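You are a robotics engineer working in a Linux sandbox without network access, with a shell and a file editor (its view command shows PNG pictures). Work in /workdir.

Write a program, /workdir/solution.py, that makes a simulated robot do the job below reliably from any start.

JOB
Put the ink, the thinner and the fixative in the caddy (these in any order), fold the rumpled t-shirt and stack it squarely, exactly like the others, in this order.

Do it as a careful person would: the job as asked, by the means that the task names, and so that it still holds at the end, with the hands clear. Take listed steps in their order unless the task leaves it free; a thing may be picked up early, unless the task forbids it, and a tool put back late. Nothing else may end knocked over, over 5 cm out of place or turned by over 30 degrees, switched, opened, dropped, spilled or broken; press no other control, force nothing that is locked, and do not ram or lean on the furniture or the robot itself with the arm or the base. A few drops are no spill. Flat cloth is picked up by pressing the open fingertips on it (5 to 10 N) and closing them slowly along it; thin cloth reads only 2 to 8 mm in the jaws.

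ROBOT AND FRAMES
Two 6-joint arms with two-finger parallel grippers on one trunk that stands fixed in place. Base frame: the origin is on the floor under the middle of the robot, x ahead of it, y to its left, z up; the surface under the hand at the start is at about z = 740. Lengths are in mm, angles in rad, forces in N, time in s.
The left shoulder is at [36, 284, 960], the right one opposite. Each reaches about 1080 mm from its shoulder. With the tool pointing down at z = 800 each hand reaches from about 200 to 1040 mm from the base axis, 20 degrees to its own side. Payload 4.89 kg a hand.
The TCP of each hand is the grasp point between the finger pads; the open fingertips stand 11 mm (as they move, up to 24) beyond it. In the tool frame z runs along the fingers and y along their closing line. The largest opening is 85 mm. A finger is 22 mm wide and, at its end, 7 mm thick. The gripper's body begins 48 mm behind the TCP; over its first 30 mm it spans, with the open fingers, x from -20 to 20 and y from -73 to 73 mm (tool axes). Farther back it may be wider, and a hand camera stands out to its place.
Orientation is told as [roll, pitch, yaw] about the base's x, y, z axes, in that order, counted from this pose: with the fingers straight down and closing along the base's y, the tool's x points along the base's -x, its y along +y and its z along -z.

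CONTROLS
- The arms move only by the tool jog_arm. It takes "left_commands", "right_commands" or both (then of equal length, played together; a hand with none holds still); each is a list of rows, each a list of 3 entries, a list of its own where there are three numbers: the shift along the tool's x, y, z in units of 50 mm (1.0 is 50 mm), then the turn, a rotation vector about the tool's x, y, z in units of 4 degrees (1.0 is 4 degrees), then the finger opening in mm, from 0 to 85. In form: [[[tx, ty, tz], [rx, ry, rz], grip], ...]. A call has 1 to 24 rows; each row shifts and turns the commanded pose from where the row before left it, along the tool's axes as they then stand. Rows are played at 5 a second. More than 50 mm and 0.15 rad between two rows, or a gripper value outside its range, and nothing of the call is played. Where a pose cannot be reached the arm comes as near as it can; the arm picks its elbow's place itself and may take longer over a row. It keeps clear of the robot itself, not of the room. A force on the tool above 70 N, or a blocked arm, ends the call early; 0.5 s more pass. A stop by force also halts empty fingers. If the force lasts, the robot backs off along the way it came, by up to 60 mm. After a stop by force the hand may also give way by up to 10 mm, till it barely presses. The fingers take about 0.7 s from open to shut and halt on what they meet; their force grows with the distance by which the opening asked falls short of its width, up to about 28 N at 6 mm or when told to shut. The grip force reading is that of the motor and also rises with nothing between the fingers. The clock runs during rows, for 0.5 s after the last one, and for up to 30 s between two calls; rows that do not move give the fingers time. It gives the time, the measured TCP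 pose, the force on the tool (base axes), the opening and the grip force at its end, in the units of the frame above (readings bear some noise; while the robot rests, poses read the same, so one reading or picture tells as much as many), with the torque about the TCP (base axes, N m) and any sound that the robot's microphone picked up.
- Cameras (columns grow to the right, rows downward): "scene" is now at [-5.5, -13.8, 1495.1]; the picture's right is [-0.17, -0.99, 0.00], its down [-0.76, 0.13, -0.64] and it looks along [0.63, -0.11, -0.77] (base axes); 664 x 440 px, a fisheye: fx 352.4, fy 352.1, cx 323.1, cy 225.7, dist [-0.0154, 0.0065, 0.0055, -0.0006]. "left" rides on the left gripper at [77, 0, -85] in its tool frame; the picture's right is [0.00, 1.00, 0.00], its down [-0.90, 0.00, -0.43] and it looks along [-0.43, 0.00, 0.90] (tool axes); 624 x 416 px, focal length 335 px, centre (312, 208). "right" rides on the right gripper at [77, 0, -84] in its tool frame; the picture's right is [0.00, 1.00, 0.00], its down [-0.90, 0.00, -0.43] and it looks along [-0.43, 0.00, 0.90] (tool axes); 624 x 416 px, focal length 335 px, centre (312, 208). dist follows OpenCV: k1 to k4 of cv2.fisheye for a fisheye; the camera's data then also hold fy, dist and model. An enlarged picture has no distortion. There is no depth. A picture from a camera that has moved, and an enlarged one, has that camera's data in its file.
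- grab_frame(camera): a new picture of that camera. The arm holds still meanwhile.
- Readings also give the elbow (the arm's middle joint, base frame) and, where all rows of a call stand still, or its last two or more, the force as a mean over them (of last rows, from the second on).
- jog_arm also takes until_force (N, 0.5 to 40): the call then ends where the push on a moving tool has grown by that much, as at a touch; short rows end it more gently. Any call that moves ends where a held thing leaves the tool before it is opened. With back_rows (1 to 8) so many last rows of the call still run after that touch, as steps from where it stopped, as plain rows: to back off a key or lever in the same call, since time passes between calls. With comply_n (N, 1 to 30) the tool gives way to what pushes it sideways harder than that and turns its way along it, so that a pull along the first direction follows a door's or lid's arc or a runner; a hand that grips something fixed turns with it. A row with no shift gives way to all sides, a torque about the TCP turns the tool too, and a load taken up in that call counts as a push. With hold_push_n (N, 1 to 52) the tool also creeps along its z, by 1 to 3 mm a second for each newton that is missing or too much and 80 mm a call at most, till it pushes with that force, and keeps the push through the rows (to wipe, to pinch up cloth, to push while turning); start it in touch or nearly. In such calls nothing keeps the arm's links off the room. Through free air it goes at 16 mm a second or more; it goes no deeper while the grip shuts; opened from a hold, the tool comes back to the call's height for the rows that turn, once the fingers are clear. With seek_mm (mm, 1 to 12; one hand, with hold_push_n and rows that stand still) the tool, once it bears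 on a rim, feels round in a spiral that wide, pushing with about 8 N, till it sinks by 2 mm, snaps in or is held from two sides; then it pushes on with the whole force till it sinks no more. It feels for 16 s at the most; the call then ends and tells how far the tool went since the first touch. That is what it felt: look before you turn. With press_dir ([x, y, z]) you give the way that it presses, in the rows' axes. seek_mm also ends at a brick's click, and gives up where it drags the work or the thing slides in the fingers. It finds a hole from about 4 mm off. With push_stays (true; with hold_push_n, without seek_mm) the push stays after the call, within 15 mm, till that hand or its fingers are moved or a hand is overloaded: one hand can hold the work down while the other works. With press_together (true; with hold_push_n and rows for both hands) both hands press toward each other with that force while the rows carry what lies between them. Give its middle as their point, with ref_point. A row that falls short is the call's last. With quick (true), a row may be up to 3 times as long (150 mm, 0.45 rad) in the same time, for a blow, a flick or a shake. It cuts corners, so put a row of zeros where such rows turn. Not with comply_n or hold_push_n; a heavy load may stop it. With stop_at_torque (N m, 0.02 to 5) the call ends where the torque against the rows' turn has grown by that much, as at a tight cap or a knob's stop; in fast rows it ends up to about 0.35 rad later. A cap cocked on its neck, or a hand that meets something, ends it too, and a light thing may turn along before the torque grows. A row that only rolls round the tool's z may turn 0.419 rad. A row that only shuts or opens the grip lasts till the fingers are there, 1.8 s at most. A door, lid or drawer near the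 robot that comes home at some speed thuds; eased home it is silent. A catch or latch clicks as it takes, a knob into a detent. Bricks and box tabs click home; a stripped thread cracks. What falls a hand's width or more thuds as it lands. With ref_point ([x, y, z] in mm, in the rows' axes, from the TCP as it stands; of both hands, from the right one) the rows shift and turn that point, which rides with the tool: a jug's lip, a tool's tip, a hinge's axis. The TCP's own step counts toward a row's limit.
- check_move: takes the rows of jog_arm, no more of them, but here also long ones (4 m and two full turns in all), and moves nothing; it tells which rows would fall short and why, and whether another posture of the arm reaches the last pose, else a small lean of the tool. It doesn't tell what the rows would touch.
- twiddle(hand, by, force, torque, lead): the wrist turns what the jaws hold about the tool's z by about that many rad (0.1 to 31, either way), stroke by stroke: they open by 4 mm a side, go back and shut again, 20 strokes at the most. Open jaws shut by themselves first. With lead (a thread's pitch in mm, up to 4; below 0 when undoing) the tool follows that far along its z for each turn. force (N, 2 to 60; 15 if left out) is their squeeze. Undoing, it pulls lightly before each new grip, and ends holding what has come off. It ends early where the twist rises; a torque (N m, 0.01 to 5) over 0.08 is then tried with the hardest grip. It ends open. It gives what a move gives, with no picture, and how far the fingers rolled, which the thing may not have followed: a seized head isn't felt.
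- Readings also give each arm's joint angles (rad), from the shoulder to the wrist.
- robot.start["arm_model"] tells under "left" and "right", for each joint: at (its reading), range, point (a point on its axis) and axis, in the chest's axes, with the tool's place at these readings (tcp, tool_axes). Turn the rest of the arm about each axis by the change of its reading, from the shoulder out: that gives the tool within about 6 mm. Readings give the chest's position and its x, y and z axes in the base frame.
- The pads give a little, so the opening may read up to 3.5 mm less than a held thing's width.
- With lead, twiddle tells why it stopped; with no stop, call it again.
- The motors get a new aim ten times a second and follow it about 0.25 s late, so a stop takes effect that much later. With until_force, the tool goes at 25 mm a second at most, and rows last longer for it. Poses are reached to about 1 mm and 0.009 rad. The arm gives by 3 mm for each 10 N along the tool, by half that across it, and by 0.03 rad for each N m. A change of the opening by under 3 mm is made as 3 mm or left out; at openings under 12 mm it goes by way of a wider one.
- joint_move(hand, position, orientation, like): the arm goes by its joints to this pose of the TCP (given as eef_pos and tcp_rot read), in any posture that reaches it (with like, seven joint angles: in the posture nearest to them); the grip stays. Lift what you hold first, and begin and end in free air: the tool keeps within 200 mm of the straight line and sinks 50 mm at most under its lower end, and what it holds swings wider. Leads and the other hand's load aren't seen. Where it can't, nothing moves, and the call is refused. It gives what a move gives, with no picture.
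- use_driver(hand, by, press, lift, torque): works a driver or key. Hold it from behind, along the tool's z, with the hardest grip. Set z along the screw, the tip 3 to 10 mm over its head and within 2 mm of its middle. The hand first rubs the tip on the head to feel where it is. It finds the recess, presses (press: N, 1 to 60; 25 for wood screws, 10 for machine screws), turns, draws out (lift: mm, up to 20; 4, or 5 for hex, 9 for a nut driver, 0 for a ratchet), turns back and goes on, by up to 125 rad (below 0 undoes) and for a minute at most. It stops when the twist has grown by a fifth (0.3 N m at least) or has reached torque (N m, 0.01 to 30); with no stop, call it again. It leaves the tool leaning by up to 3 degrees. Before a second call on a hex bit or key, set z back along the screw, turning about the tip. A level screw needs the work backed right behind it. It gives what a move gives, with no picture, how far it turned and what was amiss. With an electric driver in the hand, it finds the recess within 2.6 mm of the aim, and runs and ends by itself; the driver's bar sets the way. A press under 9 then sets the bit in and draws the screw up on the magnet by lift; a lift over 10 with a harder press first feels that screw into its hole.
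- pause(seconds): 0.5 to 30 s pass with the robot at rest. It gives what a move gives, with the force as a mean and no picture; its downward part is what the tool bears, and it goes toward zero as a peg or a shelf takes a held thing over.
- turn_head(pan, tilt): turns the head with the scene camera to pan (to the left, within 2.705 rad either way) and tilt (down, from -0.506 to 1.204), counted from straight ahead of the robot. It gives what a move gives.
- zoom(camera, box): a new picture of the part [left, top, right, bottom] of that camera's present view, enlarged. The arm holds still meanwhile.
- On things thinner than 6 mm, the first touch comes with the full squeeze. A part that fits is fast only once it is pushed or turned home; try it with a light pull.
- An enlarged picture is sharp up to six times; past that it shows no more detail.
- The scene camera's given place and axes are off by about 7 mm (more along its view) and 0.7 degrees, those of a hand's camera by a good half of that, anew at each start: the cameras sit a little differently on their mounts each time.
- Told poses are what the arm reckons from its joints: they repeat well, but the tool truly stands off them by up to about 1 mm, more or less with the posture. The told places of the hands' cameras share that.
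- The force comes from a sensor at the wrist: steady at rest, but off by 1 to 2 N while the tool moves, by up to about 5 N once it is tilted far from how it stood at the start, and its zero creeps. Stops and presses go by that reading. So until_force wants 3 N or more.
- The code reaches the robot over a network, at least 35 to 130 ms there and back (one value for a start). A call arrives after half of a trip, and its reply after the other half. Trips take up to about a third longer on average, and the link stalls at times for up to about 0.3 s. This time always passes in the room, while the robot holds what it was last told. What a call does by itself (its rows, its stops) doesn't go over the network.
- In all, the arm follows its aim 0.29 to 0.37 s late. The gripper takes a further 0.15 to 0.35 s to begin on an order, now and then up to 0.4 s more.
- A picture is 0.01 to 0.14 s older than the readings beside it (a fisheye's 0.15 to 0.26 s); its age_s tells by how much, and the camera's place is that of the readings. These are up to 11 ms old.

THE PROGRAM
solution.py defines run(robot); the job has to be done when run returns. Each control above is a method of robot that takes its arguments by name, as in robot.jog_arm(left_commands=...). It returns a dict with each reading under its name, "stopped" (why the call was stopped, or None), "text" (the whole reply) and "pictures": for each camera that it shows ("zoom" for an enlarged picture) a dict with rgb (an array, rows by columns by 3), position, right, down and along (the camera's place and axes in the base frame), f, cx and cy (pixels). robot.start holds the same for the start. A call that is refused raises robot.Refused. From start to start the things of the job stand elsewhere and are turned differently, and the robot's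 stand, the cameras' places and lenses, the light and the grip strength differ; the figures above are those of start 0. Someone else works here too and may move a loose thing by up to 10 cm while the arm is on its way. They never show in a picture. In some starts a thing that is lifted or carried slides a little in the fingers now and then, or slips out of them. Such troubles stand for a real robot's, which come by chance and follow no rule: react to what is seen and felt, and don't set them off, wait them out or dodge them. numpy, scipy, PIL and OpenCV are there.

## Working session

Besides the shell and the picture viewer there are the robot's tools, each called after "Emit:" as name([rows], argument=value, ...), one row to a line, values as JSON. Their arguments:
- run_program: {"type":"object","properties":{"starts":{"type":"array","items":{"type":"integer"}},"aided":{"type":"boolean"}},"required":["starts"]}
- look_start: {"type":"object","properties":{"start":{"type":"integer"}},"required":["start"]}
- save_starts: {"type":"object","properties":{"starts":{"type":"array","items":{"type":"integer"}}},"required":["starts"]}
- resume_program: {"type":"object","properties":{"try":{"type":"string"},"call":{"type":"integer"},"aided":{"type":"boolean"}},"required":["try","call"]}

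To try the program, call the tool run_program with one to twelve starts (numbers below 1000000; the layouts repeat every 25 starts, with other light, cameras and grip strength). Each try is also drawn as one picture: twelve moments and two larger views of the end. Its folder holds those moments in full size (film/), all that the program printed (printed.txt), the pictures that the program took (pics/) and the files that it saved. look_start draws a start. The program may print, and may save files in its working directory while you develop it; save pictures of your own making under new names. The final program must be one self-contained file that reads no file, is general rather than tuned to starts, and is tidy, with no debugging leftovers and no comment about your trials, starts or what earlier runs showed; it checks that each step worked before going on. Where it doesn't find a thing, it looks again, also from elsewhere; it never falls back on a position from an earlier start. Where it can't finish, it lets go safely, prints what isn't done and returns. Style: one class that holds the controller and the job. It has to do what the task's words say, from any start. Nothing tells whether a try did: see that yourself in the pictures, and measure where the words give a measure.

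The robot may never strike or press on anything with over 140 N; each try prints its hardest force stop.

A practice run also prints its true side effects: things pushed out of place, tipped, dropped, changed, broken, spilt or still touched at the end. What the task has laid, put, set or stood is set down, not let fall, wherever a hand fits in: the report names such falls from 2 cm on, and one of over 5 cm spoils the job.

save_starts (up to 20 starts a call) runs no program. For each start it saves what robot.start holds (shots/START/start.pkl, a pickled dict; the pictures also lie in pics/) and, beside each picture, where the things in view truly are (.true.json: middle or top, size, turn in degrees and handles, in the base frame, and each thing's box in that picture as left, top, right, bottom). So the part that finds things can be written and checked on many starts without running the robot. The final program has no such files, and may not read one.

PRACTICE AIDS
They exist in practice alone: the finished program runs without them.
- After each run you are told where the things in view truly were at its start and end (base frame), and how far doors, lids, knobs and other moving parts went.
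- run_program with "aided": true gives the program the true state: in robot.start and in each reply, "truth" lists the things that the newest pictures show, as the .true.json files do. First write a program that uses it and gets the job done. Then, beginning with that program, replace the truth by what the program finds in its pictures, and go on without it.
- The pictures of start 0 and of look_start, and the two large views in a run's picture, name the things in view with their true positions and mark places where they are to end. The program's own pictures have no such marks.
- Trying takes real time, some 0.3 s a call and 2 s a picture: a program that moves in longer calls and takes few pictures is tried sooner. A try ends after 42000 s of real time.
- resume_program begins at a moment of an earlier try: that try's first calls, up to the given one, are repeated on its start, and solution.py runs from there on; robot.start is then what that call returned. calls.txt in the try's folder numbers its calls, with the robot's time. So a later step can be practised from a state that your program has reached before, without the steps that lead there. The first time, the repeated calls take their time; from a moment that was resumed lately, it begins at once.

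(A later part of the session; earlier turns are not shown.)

```bash
cd /workdir; cat src/4_shirt.py
```

```text
    # ---------------------------------------------------------------- handling cloth

    def tracks(self, waypoints, splay, yaws=None):
        """Tracks through waypoints {hand: (x, y, z) and perhaps a lean}.

        Two hands turn with the line between them, and lean apart by the splay.
        """
        pair = len(waypoints[0]) == 2
        angles = np.unwrap([bearing(at["left"] - at["right"]) if pair else 0 for at in waypoints], period=360)
        yaws = yaws or dict.fromkeys(SIDE, angles[0])
        return {hand: [self.pose(at[hand], at[hand][2], yaws[hand] + angle - angles[0], 0,
                                 np.append(at[hand], [0, 0])[3:5] - pair * SIDE[hand] * splay * way(angle))
                       for at, angle in zip(waypoints, angles)] for hand in waypoints[0]}

    @staticmethod
    def abreast(centre, z, angle, span):
        """A waypoint with the hands a span apart; the left one is at this bearing from the right one."""
        return {hand: np.append(centre + side * span / 2 * way(angle), z) for hand, side in SIDE.items()}

    def swing(self, start, goal, span):
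        """Waypoints from one (x, y, z, bearing) of the two hands to another, the span staying the same."""
        stages = np.linspace(start, goal, int(abs(goal[3] - start[3]) / 20) + 2)[1:]
        return [self.abreast(stage[:2], stage[2], stage[3], span) for stage in stages]

    @staticmethod
    def arcs(starts, goals, end_height, roll=0.0):
        """Waypoints that turn a flap over, the fingers rolling with it by some degrees."""
        def on_arc(start, goal, angle):
            share = (1 - np.cos(angle)) / 2
            height = (end_height + roll / 5) * angle / np.pi + max(0.3 * length(goal - start), 32) * np.sin(angle)
            return np.array([*start + share * (goal - start), TABLE + height, *share * roll * unit(start - goal)])

        return [{hand: on_arc(starts[hand], goals[hand], angle) for hand in starts}
                for angle in np.linspace(0, np.pi, 7)]

    def grasp(self, plans, splays=(0,), yaw=None, opening=36, press=False):
        """Pinches the cloth at the first waypoint of the plan that suits the hands best; gives the tracks from there."""
        yaws = None if yaw is None else dict.fromkeys(SIDE, yaw)
        options = [self.tracks(plan, splay, yaws) for splay in splays for plan in plans]
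        tracks = self.best_tracks(options, (0,) if splays[0] else (0, -40, 40))
        empty = {hand: self.fit(hand, track[0]) for hand, track in tracks.items()}
        self.travel({hand: self.altered(self.backed(pose), opening=opening) for hand, pose in empty.items()})
        for attempt in range(3):
            self.pinch(empty, opening, press or attempt > 0)
            empty = {hand: pose + self.pose(7 * unit(self.cloth_centre - pose[:2]), 0, 0, 0)
                     for hand, pose in empty.items() if not self.holds(hand)}
            if not empty:
                return {hand: track[1:] for hand, track in tracks.items()}
        raise RuntimeError("the pinch doesn't take")

    def pinch(self, poses, opening, press):
        """Sets the open fingertips on the cloth, shuts them along it and lifts a little."""
        def over(pose, height, gap):
            slopes = np.abs(self.axes(pose)[2, :2])
            return self.altered(pose, z=pose[2] + height + slopes @ [11, opening / 2], opening=gap)

        if any(self.opening[hand] != opening for hand in poses):
            self.fingers(poses, opening)
        if not self.move({hand: [over(pose, 30, opening), over(pose, 10 if press else 0, opening)]
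                          for hand, pose in poses.items()}):
            raise RuntimeError("the fingers met something on their way down")
        if press:
            self.fingers(poses, opening, rows=6, hold_push_n=7)
            self.fingers(poses, 0, hold_push_n=7)
        else:
            self.fingers(poses, 0)
        self.move({hand: [self.altered(self.where(hand), z=self.where(hand)[2] + 12)] for hand in poses})

    def holds(self, hand):
        return self.opening[hand] == 0 and self.width(hand) > 0.6

    def carry(self, tracks, step=45.0, needs_all=True):
        """Follows the tracks with the cloth; a stop is passed over as long as the hands that are needed still hold."""
        for _ in range(4):
            hand = next(iter(tracks))
            path = np.array([self.where(hand)] + list(tracks[hand]))[:, :3]
            arrived = self.move(tracks, step)
            if needs_all and not all(map(self.holds, tracks)):
                raise RuntimeError("the cloth slipped out")
            if arrived:
                return
            here = self.where(hand)[:3]
            leg = np.argmin(length(path[:-1] - here) + length(path[1:] - here) - length(np.diff(path, axis=0)))
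            tracks = {hand: track[leg:] for hand, track in tracks.items()}
        raise RuntimeError("an arm is blocked")

    def carry_on(self, waypoints):
        """Carries the cloth from where the hands are through further waypoints."""
        def room(tracks):
            bodies = [[self.body(hand, self.fit(hand, pose)) for pose in track[1:]] for hand, track in tracks.items()]
            return min(20, *map(self.headroom, sum(bodies, [])), *(map(self.gap, *bodies) if len(bodies) == 2 else ()))

        now = {hand: self.where(hand) for hand in waypoints[0]}
        waypoints = [{hand: pose[:3] for hand, pose in now.items()}] + waypoints
        yaws = {hand: pose[5] for hand, pose in now.items()}
        tracks = max((self.tracks(waypoints, splay, yaws) for splay in (0, 12, 24, -12)), key=room)
        self.carry({hand: track[1:] for hand, track in tracks.items()})

    def let_go(self, hands, opening=32):
        """Opens the fingers and draws them back."""
        self.fingers(hands, opening)
        self.move({hand: [self.backed(self.where(hand))] for hand in hands})

    def room_at(self, points):
        """How far points on the table are from its edges and from the things on it."""
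        depth, sideways = local(self.table, points)
        return np.min([depth, TABLE_DEPTH - 30 - depth, sideways - 20,
                       self.off_box(self.boxes["pile"], points), self.off_box(self.boxes["caddy"], points) - 15], axis=0)

    def work_place(self, outline, stages, angles):
        """The frame on the free table that takes a shape and suits the hands best for the work on it.

        The outline lists (along, half width) in rising order. A stage is the splays that it allows and the plans by
        which it can be done, with their waypoints given in the frame.
        """
        origins, axes = GRID[50:500:7, 200:800:7].reshape(-1, 2), way(np.array(angles, float))
        frames = origins[None], axes[:, None]
        stations, halves = np.transpose(outline)
        room_map, room = self.room_at(GRID), np.inf
        for along in np.union1d(stations, np.arange(stations[0], stations[-1], 50)):
            for across in np.interp(along, stations, halves) * np.linspace(-1, 1, 7):
                cells = np.int32((place(frames, along, across) - GRID[0, 0]) / CELL)
                room = np.minimum(room, room_map[tuple(np.clip(cells, 0, np.array(room_map.shape) - 1).T)].T)

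        def lean(plan):
            return np.max([self.lean_needed(hand, place(frames, along, across), z) * (1 if z < HOVER else 0.5)
                           for at in plan for hand, (along, across, z) in at.items()], axis=0)

        def hands_room(frame, splays, plans):
            plans = [[{hand: np.append(place(frame, *point[:2]), point[2]) for hand, point in at.items()}
                      for at in plan] for plan in plans]
            return self.choose([self.tracks(plan, splay, dict.fromkeys(SIDE, bearing(frame[1])) if len(plan[0]) == 1
                                            else None) for splay in splays for plan in plans])[1]

        leans = np.array([np.min([lean(plan) for plan in plans], axis=0) for _, plans in stages])
        cost = leans.max(0) + leans.mean(0) + np.interp(room, (-60, -10, 12, 60), (3000, 50, 7, 0))
        cost += 0.03 * np.abs(np.array(angles) - np.mean(angles))[:, None]
        cramp, tried = np.zeros_like(cost), {}
        while len(tried) < 120:
            angle, origin = np.unravel_index((cost + cramp).argmin(), cost.shape)
            if (angle, origin) in tried:
                break
            lack = 28 - min(28, *(hands_room((origins[origin], axes[angle]), *stage) for stage in stages))
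            distance = length(origins - origins[origin]) + 250 * length(axes - axes[angle])[:, None]
            cramp = np.maximum(cramp, 1.5 * (lack - 0.6 * distance))
            tried[angle, origin] = cost[angle, origin] + 1.5 * lack
        angle, origin = min(tried, key=tried.get)
        return origins[origin], axes[angle]

    @staticmethod
    def level(*places):
        """A plan with the hands side by side in a frame, from places (along, half span, height)."""
        return [{hand: (along, side * half, TABLE + height) for hand, side in SIDE.items()}
                for along, half, height in places]

    def fold_place(self, angles=range(-90, 31, 5)):
        """Where the shirt is to lie flat, from its collar toward its hem."""
        stages = [((0, 24), [self.level((-54, 145, 540), (428, 145, 7))]),
                  ((22, 30), [self.level((417, 62, 0), (62, 62, 27))])]
        for side, (along, start, goal) in itertools.product((1, -1), ((120, 208, -10), (430, 140, 43))):
            flap = (along, side * start, TABLE), (along, side * goal, TABLE + 20)
            stages.append(((0,), [[{hand: point} for point in flap] for hand in SIDE]))
        return self.work_place([(-25, 55), *SHIRT], stages, angles)

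    def sleeves_place(self):
        """Where the shirt is laid by its sleeves: the frame between the hands as they let go."""
        stages = [((0,), [self.level((-367, 235, 490), (0, 235, 7))]), ((0, 24), [self.level((-290, 145, 0))])]
        return self.work_place([(-340, 170), (-130, 170), (-80, 235), (20, 235)], stages, range(-70, 21, 10))

    @staticmethod
    def lay_profile(hang):
        """How far short of their goal and how high the hands are as they lay cloth that hangs this far."""
        return (hang + 42, TABLE + hang + 37), (hang + 30, TABLE + hang + 7), (45, TABLE + 22), (0, TABLE + 7)

    def spread(self, points, by_hem, fold_place):
        """Lifts the shirt by two points, pulls it taut and lays it down, dragging it flat.

        Held by the hem it is laid in the fold place, else where there is most room.
        Gives the frame of the lay (between the hands, the way they went) and where the hands let go.
        """
        centre, span = (points["left"] + points["right"]) / 2, length(points["left"] - points["right"])
        angle = 90 + wrap(bearing(points["left"] - points["right"]) - 90)
        lays = {True: ((place(fold_place, 428), fold_place[1]), 440), False: (self.sleeves_place(), 325)}
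        frame, hang = lays[by_hem]
        top, turned = TABLE + (540 if by_hem else 490), np.clip(angle, 55, 120)
        spots = centre + np.concatenate([radius * way(np.arange(0, 360, 15.0)) for radius in (90, 190)])
        cost = 0.2 * length(spots - place(frame, -hang))
        cost += np.maximum(130 - np.minimum(self.room_at(spots), self.room_at((centre + spots) / 2)), 0)
        for hand, side in SIDE.items():
            cost += self.lean_needed(hand, spots + side * span / 2 * way(turned), top)
            cost += np.maximum(local(self.table, spots + side * 270 * way(turned))[0] - TABLE_DEPTH + 130, 0)
        stage = [*spots[cost.argmin()], top, turned]
        lift = [self.abreast(centre, TABLE + height, angle, span) for height in (0, 110)]
        lift += self.swing([*centre, TABLE + 110, angle], stage, span)

        def laying(frame, hang, span):
            turned = bearing(frame[1]) + 90
            profile = self.lay_profile(hang)
            return (self.swing(stage, [*place(frame, -profile[0][0]), stage[2], turned], span)
                    + [self.abreast(place(frame, -short), z, turned, span) for short, z in profile])

        tracks = self.grasp([lift + laying(frame, hang, 290 if by_hem else 410)], (0, 12, 24))
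        self.carry({hand: track[:len(lift) - 1] for hand, track in tracks.items()})
        span = self.pull_taut(stage)
        frame, hang = lays[by_hem and span < 345]
        self.carry_on([self.abreast(np.array(stage[:2]), stage[2], stage[3], span)] + laying(frame, hang, span))
        ends = [self.where(hand)[:2] for hand in SIDE]
        self.let_go(SIDE)
        return frame, ends

    def pull_taut(self, stage):
        """Draws the hands apart till the cloth pulls; gives the span at which it is just slack."""
        goal = self.abreast(np.array(stage[:2]), stage[2], stage[3], 540)
        self.move({hand: [np.append(goal[hand], self.where(hand)[3:])] for hand in SIDE}, until_force=3)
        if not all(map(self.holds, SIDE)):
            raise RuntimeError("the cloth slipped out")
        return length(self.where("left")[:2] - self.where("right")[:2]) - 22

    def trail(self, hand):
        """Lays the shirt, which hangs from one hand, out on the free table, with an end toward each hand."""
        other = next(iter(SIDE.keys() - {hand}))
        path = [(-400, 0, TABLE + 540), (-30, 0, TABLE + 40), (0, 0, TABLE + 7)]
        ends = [[dict(zip(SIDE, pair))] for pair in itertools.permutations([(0, 0, TABLE), (-420, 0, TABLE)])]
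        stages = [((0,), [[{hand: point} for point in path]]), ((0,), ends)]
        frame = self.work_place([(-470, 110), (-260, 150), (30, 70)], stages, [*range(-135, -44, 15), *range(45, 136, 15)])
        self.move({other: [self.altered(self.where(other), z=max(self.where(other)[2], HOVER), opening=36)]})
        now = self.where(hand)
        self.travel({hand: self.altered(now, z=max(now[2], HOVER))})
        self.carry_on([{hand: np.append(now[:2], TABLE + 540)}]
                      + [{hand: np.append(place(frame, along), z)} for along, _, z in path])
        self.let_go([hand])

    def move_clear(self, point, z, yaw):
        """Takes the shirt at one point, with the hand that suits it, and trails it out."""
        plans = [[{hand: np.append(point, z)}] for hand in SIDE]
        self.trail(*self.grasp(plans, yaw=yaw, press=z > TABLE))

    def start_afresh(self):
        """Moves the shirt clear by the corner that is easiest to take; if it isn't on the table, it is on the pile."""
        if self.cloth_centre is None:
            return self.take_off_pile()
        corners = self.corners()
        lean = np.min([self.lean_needed(hand, corners, TABLE) for hand in SIDE], axis=0)
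        ease = np.minimum(self.room_at(corners), 120) - 3 * lean + 0.2 * length(corners - self.cloth_centre)
        outward = unit(corners[ease.argmax()] - self.cloth_centre)
        point = self.grip_point(-length(self.cloth - corners[ease.argmax()]), left_of(outward))
        self.move_clear(point, TABLE, bearing(outward))
< truncated lines 248-299 >
...d) / 2
            frame = (first + second) / 2, -left_of(unit(first - second))
            along, across = local(frame, self.cloth)
            if not 128 < half < 172 or along.max() > 32:
                continue
            inside = place(frame, np.arange(-130, -14, 10)[:, None, None], np.linspace(-1, 1, 25)[:, None] * (half - 15))
            spill = ((along > -100) & (np.abs(across) > half + 25)).sum() * CELL ** 2
            fault = (1 - self.on_cloth(inside).mean()) / 0.15 + spill / 2500 + along.max() / 100 + abs(half - 155) / 100
            if expected is not None:
                fault += 0.3 * (1 - frame[1] @ expected)
            if fault < best_fault:
                best, best_fault = [first, second], fault
        return best

    def edges(self, frame, along):
        """Where the cloth's right and left edges are at a station of the frame."""
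        stations, across = local(frame, self.cloth)
        band = across[np.abs(stations - along) < 6]
        if not band.size:
            raise RuntimeError("the t-shirt isn't lying as it should")
        return np.array([band.min(), band.max()])

    def centred(self, frame, near, far):
        """The frame through the cloth's middle at two stations, one counted from each end, beginning at its start."""
        for _ in range(2):
            along = local(frame, self.cloth)[0]
            first, last = (place(frame, station, self.edges(frame, station).mean())
                           for station in (along.min() + near, along.max() - far))
            frame = first, unit(last - first)
        return place(frame, local(frame, self.cloth)[0].min()), frame[1]

    def flat_frame(self, hem):
        """The shirt's frame, from the collar toward the hem, if it lies flat all the way; else None."""
        frame = self.centred(((hem[0] + hem[1]) / 2, -left_of(unit(hem[0] - hem[1]))), 28, 45)
        along, across = local(frame, self.cloth)
        body = [place(frame, a, b) for a in range(35, 400, 12) for b in np.linspace(-1, 1, 21) * min(a + 40, 135)]
        flat = 415 < along.max() < 480 and np.abs(across).max() < 270 and self.on_cloth(np.array(body)).mean() > 0.97
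        return frame if flat else None

    def flatten(self):
        """Lifts and lays the shirt until it lies flat on its face in the fold place; gives its frame."""
        guess = expected = last_lay = None
        failures = 0
        best_place = self.fold_place()
        for _ in range(20):
            self.check_time()
            try:
                if failures > 1:
                    guess, expected, last_lay, failures = None, None, None, 0
                    self.start_afresh()
                self.look_at_shirt(guess)
                fold_place = best_place
                hem = self.find_hem(expected)
                frame = hem and self.flat_frame(hem)
                face_down = self.print_area < 1500
                if last_lay and frame and face_down and frame[1] @ fold_place[1] > 0.93 and (
                        length(place(frame, 220) - place(fold_place, 220)) < 80):
                    return frame
                points = self.grip_points(hem or self.far_corners(last_lay))
                if frame:
                    points = points if face_down else points[::-1]
                    if abs(wrap(bearing(points[0] - points[1]) - 90)) > 112:
                        points, fold_place = points[::-1], self.fold_place(angles=[-88])
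                else:
                    points = sorted((points, points[::-1]), key=self.awkwardness)[failures]
                points = dict(zip(SIDE, points))
                needy = max(SIDE, key=lambda hand: length(points[hand] - BASE[hand]))
                if length(points[needy] - BASE[needy]) > 1010:
                    guess, last_lay = (self.cloth_centre + self.fetch(points[needy], needy)) / 2, None
                    continue
                laid, ends = self.spread(points, bool(hem), fold_place)
                by_hem = bool(hem) and length(ends[0] - ends[1]) <= 345
                guess, last_lay, failures = place(laid, -210 if by_hem else -150), (laid, ends), 0
                expected = laid[1] if by_hem else -laid[1]
            except self.setbacks as setback:
                if self.recover(setback):
                    guess = expected = last_lay = None
                    failures = 0
                else:
                    failures += 1
        raise RuntimeError("the t-shirt doesn't come flat")

    def awkwardness(self, points):
        """How badly a pair of points suits the left and the right hand."""
        leans = [self.lean_needed(hand, point, TABLE) for hand, point in zip(SIDE, points)]
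        return sum(leans) + 0.3 * (points[1][1] - points[0][1])

    def far_corners(self, last_lay):
        """Two corners to lift by: the one that hung lowest and the held one farther from it, or the two farthest apart."""
        corners = self.corners()
        if last_lay is not None:
            frame, ends = last_lay
            lowest = corners[local(frame, corners)[0].argmin()]
            held = corners[length(corners - max(ends, key=lambda end: length(end - lowest))).argmin()]
            if length(held - lowest) > 200:
                return [held, lowest]
        return list(max(itertools.combinations(corners, 2), key=lambda pair: length(pair[0] - pair[1])))

    # ---------------------------------------------------------------- folding and stacking

    def collar_lane(self, frame):
        """How far the collar's middle, between its two tips, lies to the left of a frame that starts at the collar."""
        along, across = local(frame, self.cloth)
        lanes = np.arange(-90, 91, 2.0)
        rim = np.array([along[np.abs(across - lane) < 2].min(initial=along.min() + 45) for lane in lanes])
        tips = np.minimum(rim[:-10] + rim[10:] - 2 * rim[5:-5], 12)
        return lanes[29:-29][ndimage.gaussian_filter1d(tips[:-48] + tips[48:], 1.5).argmax()]

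    def demand(self, errors, limit, complaint):
        """Raises if an error passes the limit, which widens as time runs short."""
        if np.abs(errors).max() > limit * np.interp(self.state["clock"] / TIME_LIMIT, (0.4, 0.8), (1, 1.6)):
            raise RuntimeError(complaint)

    def fold_flap(self, frame, side, part, crease, other_half):
        """Folds the hem's corner or the sleeve on one side in; gives the frame in which the shirt then lies.

        The crease is to be this far from the middle, and at the hem the other edge is other_half from it.
        """
        for attempt in range(4):
            collar = place(frame, local(frame, self.cloth)[0].min(), self.collar_lane(frame))
            frame = collar, unit(place(frame, 400, self.edges(frame, 400)[int(side < 0)] + side * other_half) - collar)
            along, across = local(frame, self.cloth)
            across = across * side
            if part == "hem":
                region, scores = along > 385, across + along
            else:
                region, scores = along < 260, across - 0.35 * np.abs(along - 125)
            if across[region].max() < crease + 40:
                return frame
            if attempt < 3:
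                start = self.grip_point(scores - 1000 * ~region, left_of(frame[1]))
                station, offset = local(frame, start)
                slack = 18 if part == "hem" else np.interp(side * offset, (160, 210), (-6, 12))
                goal = place(frame, station, side * (2 * crease + slack) - offset)
                tracks = self.grasp([self.arcs({hand: start}, {hand: goal}, 16, roll) for roll in ROLLS for hand in SIDE],
                                    yaw=bearing(frame[1]))
                self.carry(tracks, 30, needs_all=False)
                self.let_go(tracks)
                self.look_at_shirt(place(frame, 220), height=10)
        raise RuntimeError(f"the {part} doesn't stay folded")

    def fold_sides(self, frame):
        """Folds the flat shirt to a strip; gives the strip's frame."""
        side = -1 if length(place(frame, 220, -150)) < length(place(frame, 220, 150)) else 1
        crease, other_half = FOLDED_HALF_WIDTH, np.ptp(self.edges(frame, 400)) / 2
        for side in (side, -side):
            frame = self.fold_flap(frame, side, "hem", HEM_HALF_WIDTH, other_half)
            frame = self.fold_flap(frame, side, "sleeve", crease, other_half)
            excess = side * self.edges(frame, 120)[int(side > 0)] - FOLDED_HALF_WIDTH
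            crease, other_half = FOLDED_HALF_WIDTH - np.clip(0.4 * excess, -6, 6), HEM_HALF_WIDTH
        frame = self.centred(frame, 90, 50)
        widths = np.array([np.ptp(self.edges(frame, station)) for station in (90, 150, 220)])
        self.demand(widths - 2 * FOLDED_HALF_WIDTH - 3, 24, "the strip is not as wide as the pile")
        self.demand(local(frame, self.cloth)[1], FOLDED_HALF_WIDTH + 24, "the sides aren't folded straight")
        lane = self.collar_lane(frame)
        self.demand(lane, 18, "the collar is off the middle")
        return place(frame, 0, lane / 2), frame[1]

    def end_corners(self, frame, inset, margin):
        """Places for the two hands just inside the corners of a strip's far end, and the strip's length."""
        along, across = local(frame, self.cloth)
        end = np.median([along[np.abs(across - lane) < 5].max(initial=0) for lane in np.linspace(-60, 60, 7)])
        edges = self.edges(frame, end - 32)
        return {"left": place(frame, end - inset, edges[1] - margin),
                "right": place(frame, end - inset, edges[0] + margin)}, end

    def fold_hem(self, frame):
        """Folds the hem up to the collar; gives the packet's frame."""
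        starts, end = self.end_corners(frame, 28, 20)
        station = 2 * FOLDED_LENGTH - (end - 28) + 33
        goals = {hand: place(frame, station, local(frame, start)[1]) for hand, start in starts.items()}
        self.carry(self.grasp([self.arcs(starts, goals, 29, roll) for roll in ROLLS], (22, 30), press=True), 30)
        self.let_go(SIDE)
        self.look_at_shirt(place(frame, 115), NARROW, height=16)
        along = local(frame, self.cloth)[0]
        axis = unit(place(frame, along.max() - 35, self.edges(frame, along.max() - 35).mean()) - frame[0])
        frame = frame[0] + along.min() * axis, axis
        self.demand(np.ptp(along) - FOLDED_LENGTH - 3, 22, "the packet is not as long as the pile")
        self.demand(local(frame, self.cloth)[1], FOLDED_HALF_WIDTH + 27, "the hem isn't folded straight")
        return frame

    def stack(self, frame):
        """Lifts the packet by its fold and lays it, face up, on the pile."""
        starts, end = self.end_corners(frame, 22, 24)
        self.measure_pile()
        pile, top, hang = self.pile[0], TABLE + 40, end - 25
        centre, span = (starts["left"] + starts["right"]) / 2, length(starts["left"] - starts["right"])
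        aside = local(frame, centre)[1]
        angle, pile_angle = bearing(frame[1]) + 90, bearing(pile[1]) + 90
        last = 38 - end / 2
        raised = [*centre - 0.8 * hang * frame[1], top + hang + 20, angle]
        waypoints = [self.abreast(centre - back * frame[1], TABLE + height, angle, span)
                     for back, height in ((0, 0), (15, 50))]
        waypoints += self.swing([*centre, TABLE, angle], raised, span)
        waypoints += self.swing(raised, [*place(pile, last + hang + 40, aside), top + hang + 50, pile_angle], span)
        lowering = [self.abreast(place(pile, last + short, aside), top + height, pile_angle, span)
                    for short, height in ((hang + 30, hang), (25, 45), (0, 28))]
        tracks = self.grasp([waypoints + lowering], (18, 26), opening=50, press=True)
        self.carry({hand: track[:-3] for hand, track in tracks.items()})
        self.carry({hand: track[-3:] for hand, track in tracks.items()}, 30)
        self.let_go(SIDE, 34)

    def stack_fault(self):
        """How far the stack's edges, its size, its turn or its print's middle are off those of the pile before."""
        frame, half, _ = self.pile
        now = self.find_pile(self.survey(frame[0], 450, NARROW), TABLE + 58)
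        if now is None:
            return np.inf
        (centre, axis), growth, motif = now[0], now[1] - half, now[2]
        overhang = np.abs(local(frame, centre)) + growth
        return max(*overhang, *2 * growth - 4, 150 * length(axis - frame[1]), abs(local(frame, motif)[1]))

    def take_off_pile(self):
        frame = self.pile[0]
        self.cloth_centre = frame[0]
        self.move_clear(place(frame, 50), TABLE + 52, bearing(frame[1]))

    def fold_and_stack(self):
        self.measure_pile()
        on_pile = False
        for _ in range(4):
            try:
                if on_pile:
                    self.check_time(needed=350)
                    on_pile = False
                    self.take_off_pile()
                self.stack(self.fold_hem(self.fold_sides(self.flatten())))
                on_pile = True
                if self.stack_fault() < STACK_TOLERANCE:
                    return
            except self.setbacks as setback:
                self.recover(setback)
        raise RuntimeError("it doesn't come out square")

    # ---------------------------------------------------------------- the whole job

    def check_time(self, needed=0):
        if self.state["clock"] + needed > TIME_LIMIT:
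            raise TimeoutError("out of time")

    def recover(self, setback):
        """Gets the hands free after a setback, setting down what they hold; tells whether they had lifted it."""
        print("Setback:", setback)
        shut = [hand for hand in SIDE if self.opening[hand] == 0]
        holding = [hand for hand in shut if self.holds(hand)]
        bottle = [hand for hand in holding if self.width(hand) > 20]
        high = [hand for hand in holding if self.where(hand)[2] > TABLE + 70
                or self.off_box(self.boxes["pile"], self.where(hand)[:2]) < 0]
        moved = any(self.where(hand)[2] > TABLE + 40 for hand in shut)
        try:
            if bottle:
                self.move({bottle[0]: [self.altered(self.where(bottle[0]), z=BOTTLE_GRIP)]}, until_force=4)
            elif high:
                self.trail(high[0])
        except self.setbacks as second:
            print("Setback:", second)
        shut = [hand for hand in shut if self.opening[hand] == 0]
        if shut:
            self.let_go(shut, 44)
        return moved

    def run(self):
        bottles = self.stow_bottles, "the bottles are not all in the caddy"
        for step, undone in (bottles, (self.fold_and_stack, "the t-shirt is not neatly folded and stacked"), bottles):
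            try:
                step()
            except (TimeoutError, *self.setbacks) as reason:
                print(f"Not done: {undone} ({reason}).")
        try:
            self.travel(REST)
        except self.setbacks as reason:
            print(f"The arms are not back at rest ({reason}).")


def run(robot):
    Job(robot).run()
```

```bash
cd /workdir; sed -n 245,302p src/4_shirt.py; cat src/2_vision.py
```

```text
        outward = unit(corners[ease.argmax()] - self.cloth_centre)
        point = self.grip_point(-length(self.cloth - corners[ease.argmax()]), left_of(outward))
        self.move_clear(point, TABLE, bearing(outward))

    def fetch(self, point, needy):
        """Draws a corner of the shirt toward the hand that is to take it; gives its new place."""
        hand = min(SIDE, key=lambda hand: length(point - BASE[hand]))
        goals = point + 170 * way(np.arange(0, 360, 10.0))
        room = np.minimum(self.room_at(goals), self.room_at((goals + point) / 2))
        cost = length(goals - BASE[needy]) + 4 * np.maximum(70 - room, 0) + self.lean_needed(hand, goals, TABLE)
        goal = goals[cost.argmin()]
        self.carry(self.grasp([self.arcs({hand: point}, {hand: goal}, 8)], yaw=bearing(point - self.cloth_centre)), 35)
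        self.let_go([hand])
        return goal

    # ---------------------------------------------------------------- spreading the shirt

    def look_at_shirt(self, guess=None, offsets=WIDE, height=6):
        """Takes the shirt's outline from above, starting where it is thought to be."""
        for attempt in range(5):
            if guess is None:
                self.find_cloth(self.overview(PANS[attempt % 3]), TABLE)
                if self.cloth_centre is None:
                    continue
                guess = 0.96 * self.cloth_centre
                offsets = NARROW if np.ptp(self.cloth, axis=0).max() < 340 and not attempt else WIDE
            if self.find_cloth(self.survey(guess, 450, offsets), TABLE + height):
                return
            guess, offsets = self.cloth_centre, WIDE
        raise RuntimeError("the t-shirt is not in sight")

    def grip_point(self, scores, closing):
        """The point of the cloth with the best score at which both fingertips come down on cloth."""
        points = self.cloth[np.argsort(-scores)[:2500]]
        good = np.all([self.on_cloth(place((points, closing), along, across))
                       for along in (-14, 14) for across in (-7, 7)], axis=0)
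        good &= np.min([self.off_box(box, points) for box in self.boxes.values()], axis=0) > 18
        if not good.any():
            raise RuntimeError("no place for a pinch")
        return points[good][:6].mean(0)

    def grip_points(self, corners):
        """Places for a pinch at two corners of the outline, the fingers closing across the line between them."""
        closing = left_of(unit(corners[0] - corners[1]))
        return [self.grip_point(-length(self.cloth - corner), closing) for corner in corners]

    def corners(self):
        hull = cv2.convexHull(np.float32(self.outline))
        return np.float64(cv2.approxPolyDP(hull, 4, True)[:, 0])

    def find_hem(self, expected):
        """The corners of a straight edge that is as wide as the body and has square ends, the left one first."""
        best, best_fault = None, 1.0
        for first, second in itertools.permutations(self.corners(), 2):
            half = length(first - second) / 2
            frame = (first + second) / 2, -left_of(unit(first - second))
            along, across = local(frame, self.cloth)
            if not 128 < half < 172 or along.max() > 32:
    # ---------------------------------------------------------------- seeing

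    @staticmethod
    def project(picture, points):
        """Columns and rows at which points show in a picture, and their depth."""
        rays = np.asarray(points, np.float32) - np.float32(picture["position"])
        x, y, depth = (rays @ np.float32(picture[axis]) for axis in ("right", "down", "along"))
        if picture.get("model") == "fisheye":
            off_axis = np.maximum(np.hypot(x, y), 1e-3)
            angle = np.arctan2(off_axis, depth)
            scale = angle * np.polyval([*picture["dist"][::-1], 1], angle ** 2) / off_axis
        else:
            scale = 1 / np.maximum(depth, 1)
        columns = picture["cx"] + picture["f"] * x * scale
        rows = picture["cy"] + picture.get("fy", picture["f"]) * y * scale
        return np.float32(columns), np.float32(rows), depth

    def picture(self, camera):
        """A new picture, white-balanced, with a mask of where no arm or held thing is in the way."""
        picture = dict(self.robot.grab_frame(camera=camera)["pictures"][camera])
        free = np.ones(picture["rgb"].shape[:2], np.uint8)
        if camera in SIDE:
            free[185 if self.opening[camera] == 0 else 232:] = 0
        for hand in SIDE.keys() - {camera}:
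            balls = self.body(hand, self.where(hand))[30:]
            for column, row, depth, radius in zip(*self.project(picture, balls[:, :3]), balls[:, 3]):
                if depth > 100:
                    cv2.circle(free, (int(column), int(row)), int(picture["f"] * (radius + 12) / depth), 0, -1)
        rgb = np.float32(picture["rgb"])
        samples = rgb[free > 0][::5] + 1
        picture["rgb"] = rgb / np.median(samples / samples.mean(1, keepdims=True), axis=0)
        picture["free"] = free
        return picture

    def top_view(self, pictures, z, without=()):
        """The plane at height z on GRID: in each cell the darkest sight of it, which sheds glare and parallax."""
        view, seen = np.zeros(GRID.shape[:2] + (3,), np.float32), np.zeros(GRID.shape[:2], bool)
        for picture in pictures:
            free = picture["free"].copy()
            for frame, (half_length, half_width), top in (self.boxes[name] for name in without):
                corners = [[*place(frame, a * (half_length + 8), b * (half_width + 8)), height]
                           for a in (-1, 1) for b in (-1, 1) for height in (TABLE, top)]
                columns, rows, depth = self.project(picture, corners)
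                if depth.min() > 20:
                    cv2.fillConvexPoly(free, cv2.convexHull(np.int32(np.stack([columns, rows], 1))), 0)
            columns, rows, _ = self.project(picture, np.dstack([GRID, np.full(seen.shape, z)]))
            rgb = cv2.remap(picture["rgb"], columns, rows, cv2.INTER_LINEAR, borderMode=cv2.BORDER_REPLICATE)
            shown = cv2.remap(free, columns, rows, cv2.INTER_NEAREST) > 0
            taken = shown & (~seen | (rgb.max(2) < view.max(2)))
            view[taken] = rgb[taken]
            seen |= shown
        return view, seen

    def overview(self, pan=-0.05):
        """A picture from the head, with the arms drawn back."""
        self.travel({})
        self.state = self.robot.turn_head(pan=pan, tilt=0.9)
        return [self.picture("scene")]

    def survey(self, centre, height, offsets, hand=None):
        """Pictures from a hand's camera at a height over the table, at offsets across the arm's direction."""
        hand = hand or min(SIDE, key=lambda hand: length(centre - BASE[hand]))
        outward = unit(centre - BASE[hand])
        across = -SIDE[hand] * left_of(outward)
        centre = BASE[hand] + outward * np.clip(length(centre - BASE[hand]), 330, 940)
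        opening = 60 if self.opening[hand] else 0
        pictures = []
        for offset in offsets:
            pose = self.pose(centre + across * (offset + 77), TABLE + height - 109, bearing(across), opening)
            pose[:2] -= max(50 - self.wall_room(self.body(hand, self.fit(hand, pose))), 0) * self.table[1]
            self.travel({hand: pose})
            pictures.append(self.picture(hand))
        return pictures

    @staticmethod
    def coloured(view, hues, saturation=0.55):
        hue, purity, value = cv2.split(cv2.cvtColor(cv2.GaussianBlur(view, (0, 0), 0.7), cv2.COLOR_RGB2HSV))
        return ((hue - hues[0]) % 360 <= hues[1] - hues[0]) & (purity > saturation) & (purity * value > 18)

    @staticmethod
    def patches(mask, least_area, join=0):
        """The mask's connected parts, largest first; parts closer than join count as one."""
        size = int(join / CELL) + 1
        labels, count = ndimage.label(cv2.dilate(np.uint8(mask), np.ones((size, size))))
        areas = np.bincount(labels[mask], minlength=count + 1) * CELL ** 2
        return [mask & (labels == label) for label in np.argsort(-areas) if areas[label] >= least_area]

    @staticmethod
    def rectangle(points):
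        """Centre and long axis, and half sizes, of the smallest rectangle around the points."""
        centre, sizes, angle = cv2.minAreaRect(np.float32(points))
        return (np.array(centre), way(angle + 90 * (sizes[1] > sizes[0]))), np.sort(sizes)[::-1] / 2

    @staticmethod
    def morph(mask, operation, size):
        disc = cv2.getStructuringElement(cv2.MORPH_ELLIPSE, (int(size / CELL) | 1,) * 2)
        return cv2.morphologyEx(np.uint8(mask), operation, disc) > 0

    def white(self, view, seen):
        """Where white cloth shows in one picture: what is parted from the smooth table by an edge, and is lighter."""
        def filled(image, known):
            return image[tuple(ndimage.distance_transform_edt(~known, return_distances=False, return_indices=True))]

        value = np.log(cv2.GaussianBlur(filled(view.max(2), seen), (0, 0), 0.7) + 8)
        soft = cv2.GaussianBlur(value, (0, 0), 0.9)
        smooth = cv2.morphologyEx(soft - cv2.GaussianBlur(soft, (0, 0), 3), cv2.MORPH_GRADIENT, np.ones((5, 5))) < 0.06
        parts = self.patches(self.morph(seen & smooth, cv2.MORPH_OPEN, 10), 3000)
        if not parts:
            return seen
        contrasts = []
        for part in parts:
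            ring = seen & self.morph(part, cv2.MORPH_DILATE, 50) & ~self.morph(part, cv2.MORPH_DILATE, 24)
            contrasts.append(np.percentile((soft - filled(soft, part))[ring], [25, 75]) if ring.any() else (0, 0))
        darker, lighter = np.transpose(contrasts)
        bare = np.any(np.array(parts)[(lighter >= min(0.25, lighter.max())) | (darker > -0.08)], axis=0)
        lift = value - cv2.GaussianBlur(filled(soft, bare), (0, 0), 6)
        seeds = np.int32(bare)
        seeds[~self.morph(bare, cv2.MORPH_DILATE, 18) & (lift > 0.1) & ~self.coloured(view, (0, 360), 0.2)] = 2
        grey = np.uint8(np.clip((value - 3) * 98, 0, 255))
        mask = self.morph(seen & (cv2.watershed(cv2.merge([grey] * 3), seeds) != 1), cv2.MORPH_OPEN, 12)
        return ndimage.binary_fill_holes(self.morph(mask, cv2.MORPH_CLOSE, 16))

    def find_print(self, view, seen):
        """The frame of a shirt's print, a sun over a sea: its axis points to the collar."""
        sun, sea = (seen & self.coloured(view, hues, 0.3) for hues in ((320, 385), (208, 250)))
        both = np.minimum(*(cv2.blur(np.float32(part), (55, 55)) for part in (sun, sea))) * (55 * CELL) ** 2
        if both.max() < 1300:
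            return None
        centre = GRID[both > 0.9 * both.max()].mean(0)
        near = length(GRID - centre) < 85
        sun, sea = (GRID[self.patches(part & near, 0, join=6)[0]] for part in (sun, sea))
        return (sun.mean(0) + sea.mean(0)) / 2, unit(sun.mean(0) - sea.mean(0))

    def find_pile(self, pictures, z):
        """The pile's frame (its axis points to the collar), its half sizes and the middle of its print."""
        view, seen = self.top_view(pictures, z)
        motif = self.find_print(view, seen)
        if motif is None:
            return None
        value, distance = cv2.GaussianBlur(view.max(2), (0, 0), 0.8), length(GRID - motif[0])
        cloth, around = (np.median(value[seen & (distance > a) & (distance < b)]) for a, b in ((60, 85), (150, 220)))
        white = seen & (distance < 260) & ((value > 0.4 * cloth + 0.6 * around) | (distance < 70))
        white = cv2.morphologyEx(np.uint8(ndimage.binary_fill_holes(white)), cv2.MORPH_OPEN, np.ones((5, 5))) > 0
        points = next((GRID[part] for part in self.patches(white, 20000) if part[distance < 10].any()), None)
        if points is None:
            return None
        axis = self.rectangle(points)[0][1]
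        axis = way(bearing(motif[1]) + wrap(bearing(axis) - bearing(motif[1]), 90))
        low, high = np.percentile(local((motif[0], axis), points), [0.5, 99.5], axis=1)
        return (place((motif[0], axis), *(low + high) / 2), axis), (high - low) / 2, motif[0]

    @staticmethod
    def profile(image, frame, stations, lanes):
        """An image on GRID, read at stations along a frame (rows) and lanes across it (columns)."""
        points = place(frame, stations[:, None, None], lanes[:, None])
        return ndimage.map_coordinates(image, np.moveaxis((points - GRID[0, 0]) / CELL, -1, 0), order=1)

    def find_table(self, pictures):
        """The table's frame, from the corner beside the pile where two wood-coloured edges meet, toward the wall."""
        view, seen = self.top_view(pictures, TABLE)
        warmth = (view[..., 0] - view[..., 2]) / (view.max(2) + 10) * seen
        (centre, axis), half, _ = self.boxes["pile"]

        def edge(inward, turns, inset, lanes):
            stations = np.arange(-inset - 170, -inset + 15, CELL)
            frames = [(centre, way(bearing(inward) + turn)) for turn in turns]
            lines = np.array([self.profile(warmth, frame, stations, lanes).mean(1) for frame in frames])
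            lines -= ndimage.median_filter(lines, (1, 15))
            turn, station = np.unravel_index(lines.argmax(), lines.shape)
            return frames[turn][1], stations[station]

        back, front = edge(axis, np.arange(-20, 20.1, 0.5), half[0], np.arange(-50, 500, 5.0))
        leftward, right = edge(left_of(back), np.arange(-3, 3.1, 0.25), half[1], np.arange(-600, 100, 5.0))
        self.table = centre + front * back + right * leftward, -left_of(leftward)

    def on_table(self):
        along, across = local(self.table, GRID)
        return (along > 6) & (along < TABLE_DEPTH - 20) & (across > 8) & (across < 1150)

    def find_caddy(self, pictures):
        """The boxes of the caddy and of the row of bottles that it is to hold, or None."""
        view, seen = self.top_view(pictures, TABLE + 30)
        blue = self.morph(seen & self.on_table() & self.coloured(view, CADDY_HUES, 0.38), cv2.MORPH_OPEN, 4)
        for part in self.patches(blue, 1200, join=40):
            frame, half = self.rectangle(GRID[part])
            if 62 < half[0] < 110 and 25 < half[1] < 70:
                return {"caddy": (frame, np.array([81.0, 39.0]), TABLE + 40),
                        "bottles": (frame, np.array([74.0, 22.0]), TABLE + 80)}
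        return None

    def find_bottles(self, pictures, stowed=False):
        """For each bottle outside the caddy, or in it: its frame (toward the cap, if it lies) and its half length."""
        view, seen = self.top_view(pictures, TABLE + 38)
        free = seen & self.on_table() & (self.off_box(self.boxes["pile"], GRID) > -25)
        found = {}
        for name, hues in BOTTLE_HUES.items():
            specks, _ = ndimage.label(free & self.coloured(view, hues, 0.36), np.ones((3, 3)))
            sizes = np.bincount(specks.ravel()) * CELL ** 2
            vivid, shapes = self.coloured(view, hues, 0.5), []
            for part in self.patches((specks > 0) & (sizes[specks] > 40), 100, join=24):
                (centre, axis), half = self.rectangle(GRID[part])
                inside = self.off_box(self.boxes["caddy"], centre) < -4
                if 7 < half[1] < 26 and half[0] < 50 and vivid[part].sum() > 3 and inside == stowed:
                    shapes.append(((centre, axis if (GRID[part].mean(0) - centre) @ axis > 0 else -axis), half[0]))
            if shapes:
                found[name] = min(shapes, key=lambda shape: length(shape[0][0] - self.boxes["caddy"][0][0]))
        return found

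    def find_cloth(self, pictures, z):
        """Takes the largest white thing beside the pile for the shirt; tells whether all of it was in sight."""
        votes, sights = np.zeros((2,) + GRID.shape[:2], int)
        for picture in pictures:
            view, seen = self.top_view([picture], z, without=self.boxes)
            seen &= self.on_table()
            if seen.any():
                window = ndimage.find_objects(np.uint8(seen))[0]
                votes[window] += seen[window] & self.white(view[window], seen[window])
                sights += seen
        parts = self.patches(self.morph(ndimage.binary_fill_holes(2 * votes > sights), cv2.MORPH_OPEN, 8), 5000)
        if not parts:
            self.cloth_centre = None
            return False
        self.take_cloth(parts[0])
        view, seen = self.top_view(pictures, z)
        inside = self.morph(parts[0], cv2.MORPH_ERODE, 10)
        self.print_area = (inside & self.coloured(view, (208, 420), 0.35)).sum() * CELL ** 2
        return (self.morph(parts[0], cv2.MORPH_DILATE, 10) & ~seen).sum() < 20

    def take_cloth(self, mask):
        contour = max(cv2.findContours(np.uint8(mask), cv2.RETR_EXTERNAL, cv2.CHAIN_APPROX_NONE)[0], key=len)[:, 0]
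        self.outline = GRID[contour[:, 1], contour[:, 0]]
        self.cloth = GRID[mask]
        self.cloth_tree = cKDTree(self.cloth)
        self.cloth_centre = self.cloth.mean(0)

    def on_cloth(self, points):
        return self.cloth_tree.query(points, distance_upper_bound=CELL)[0] < CELL
```

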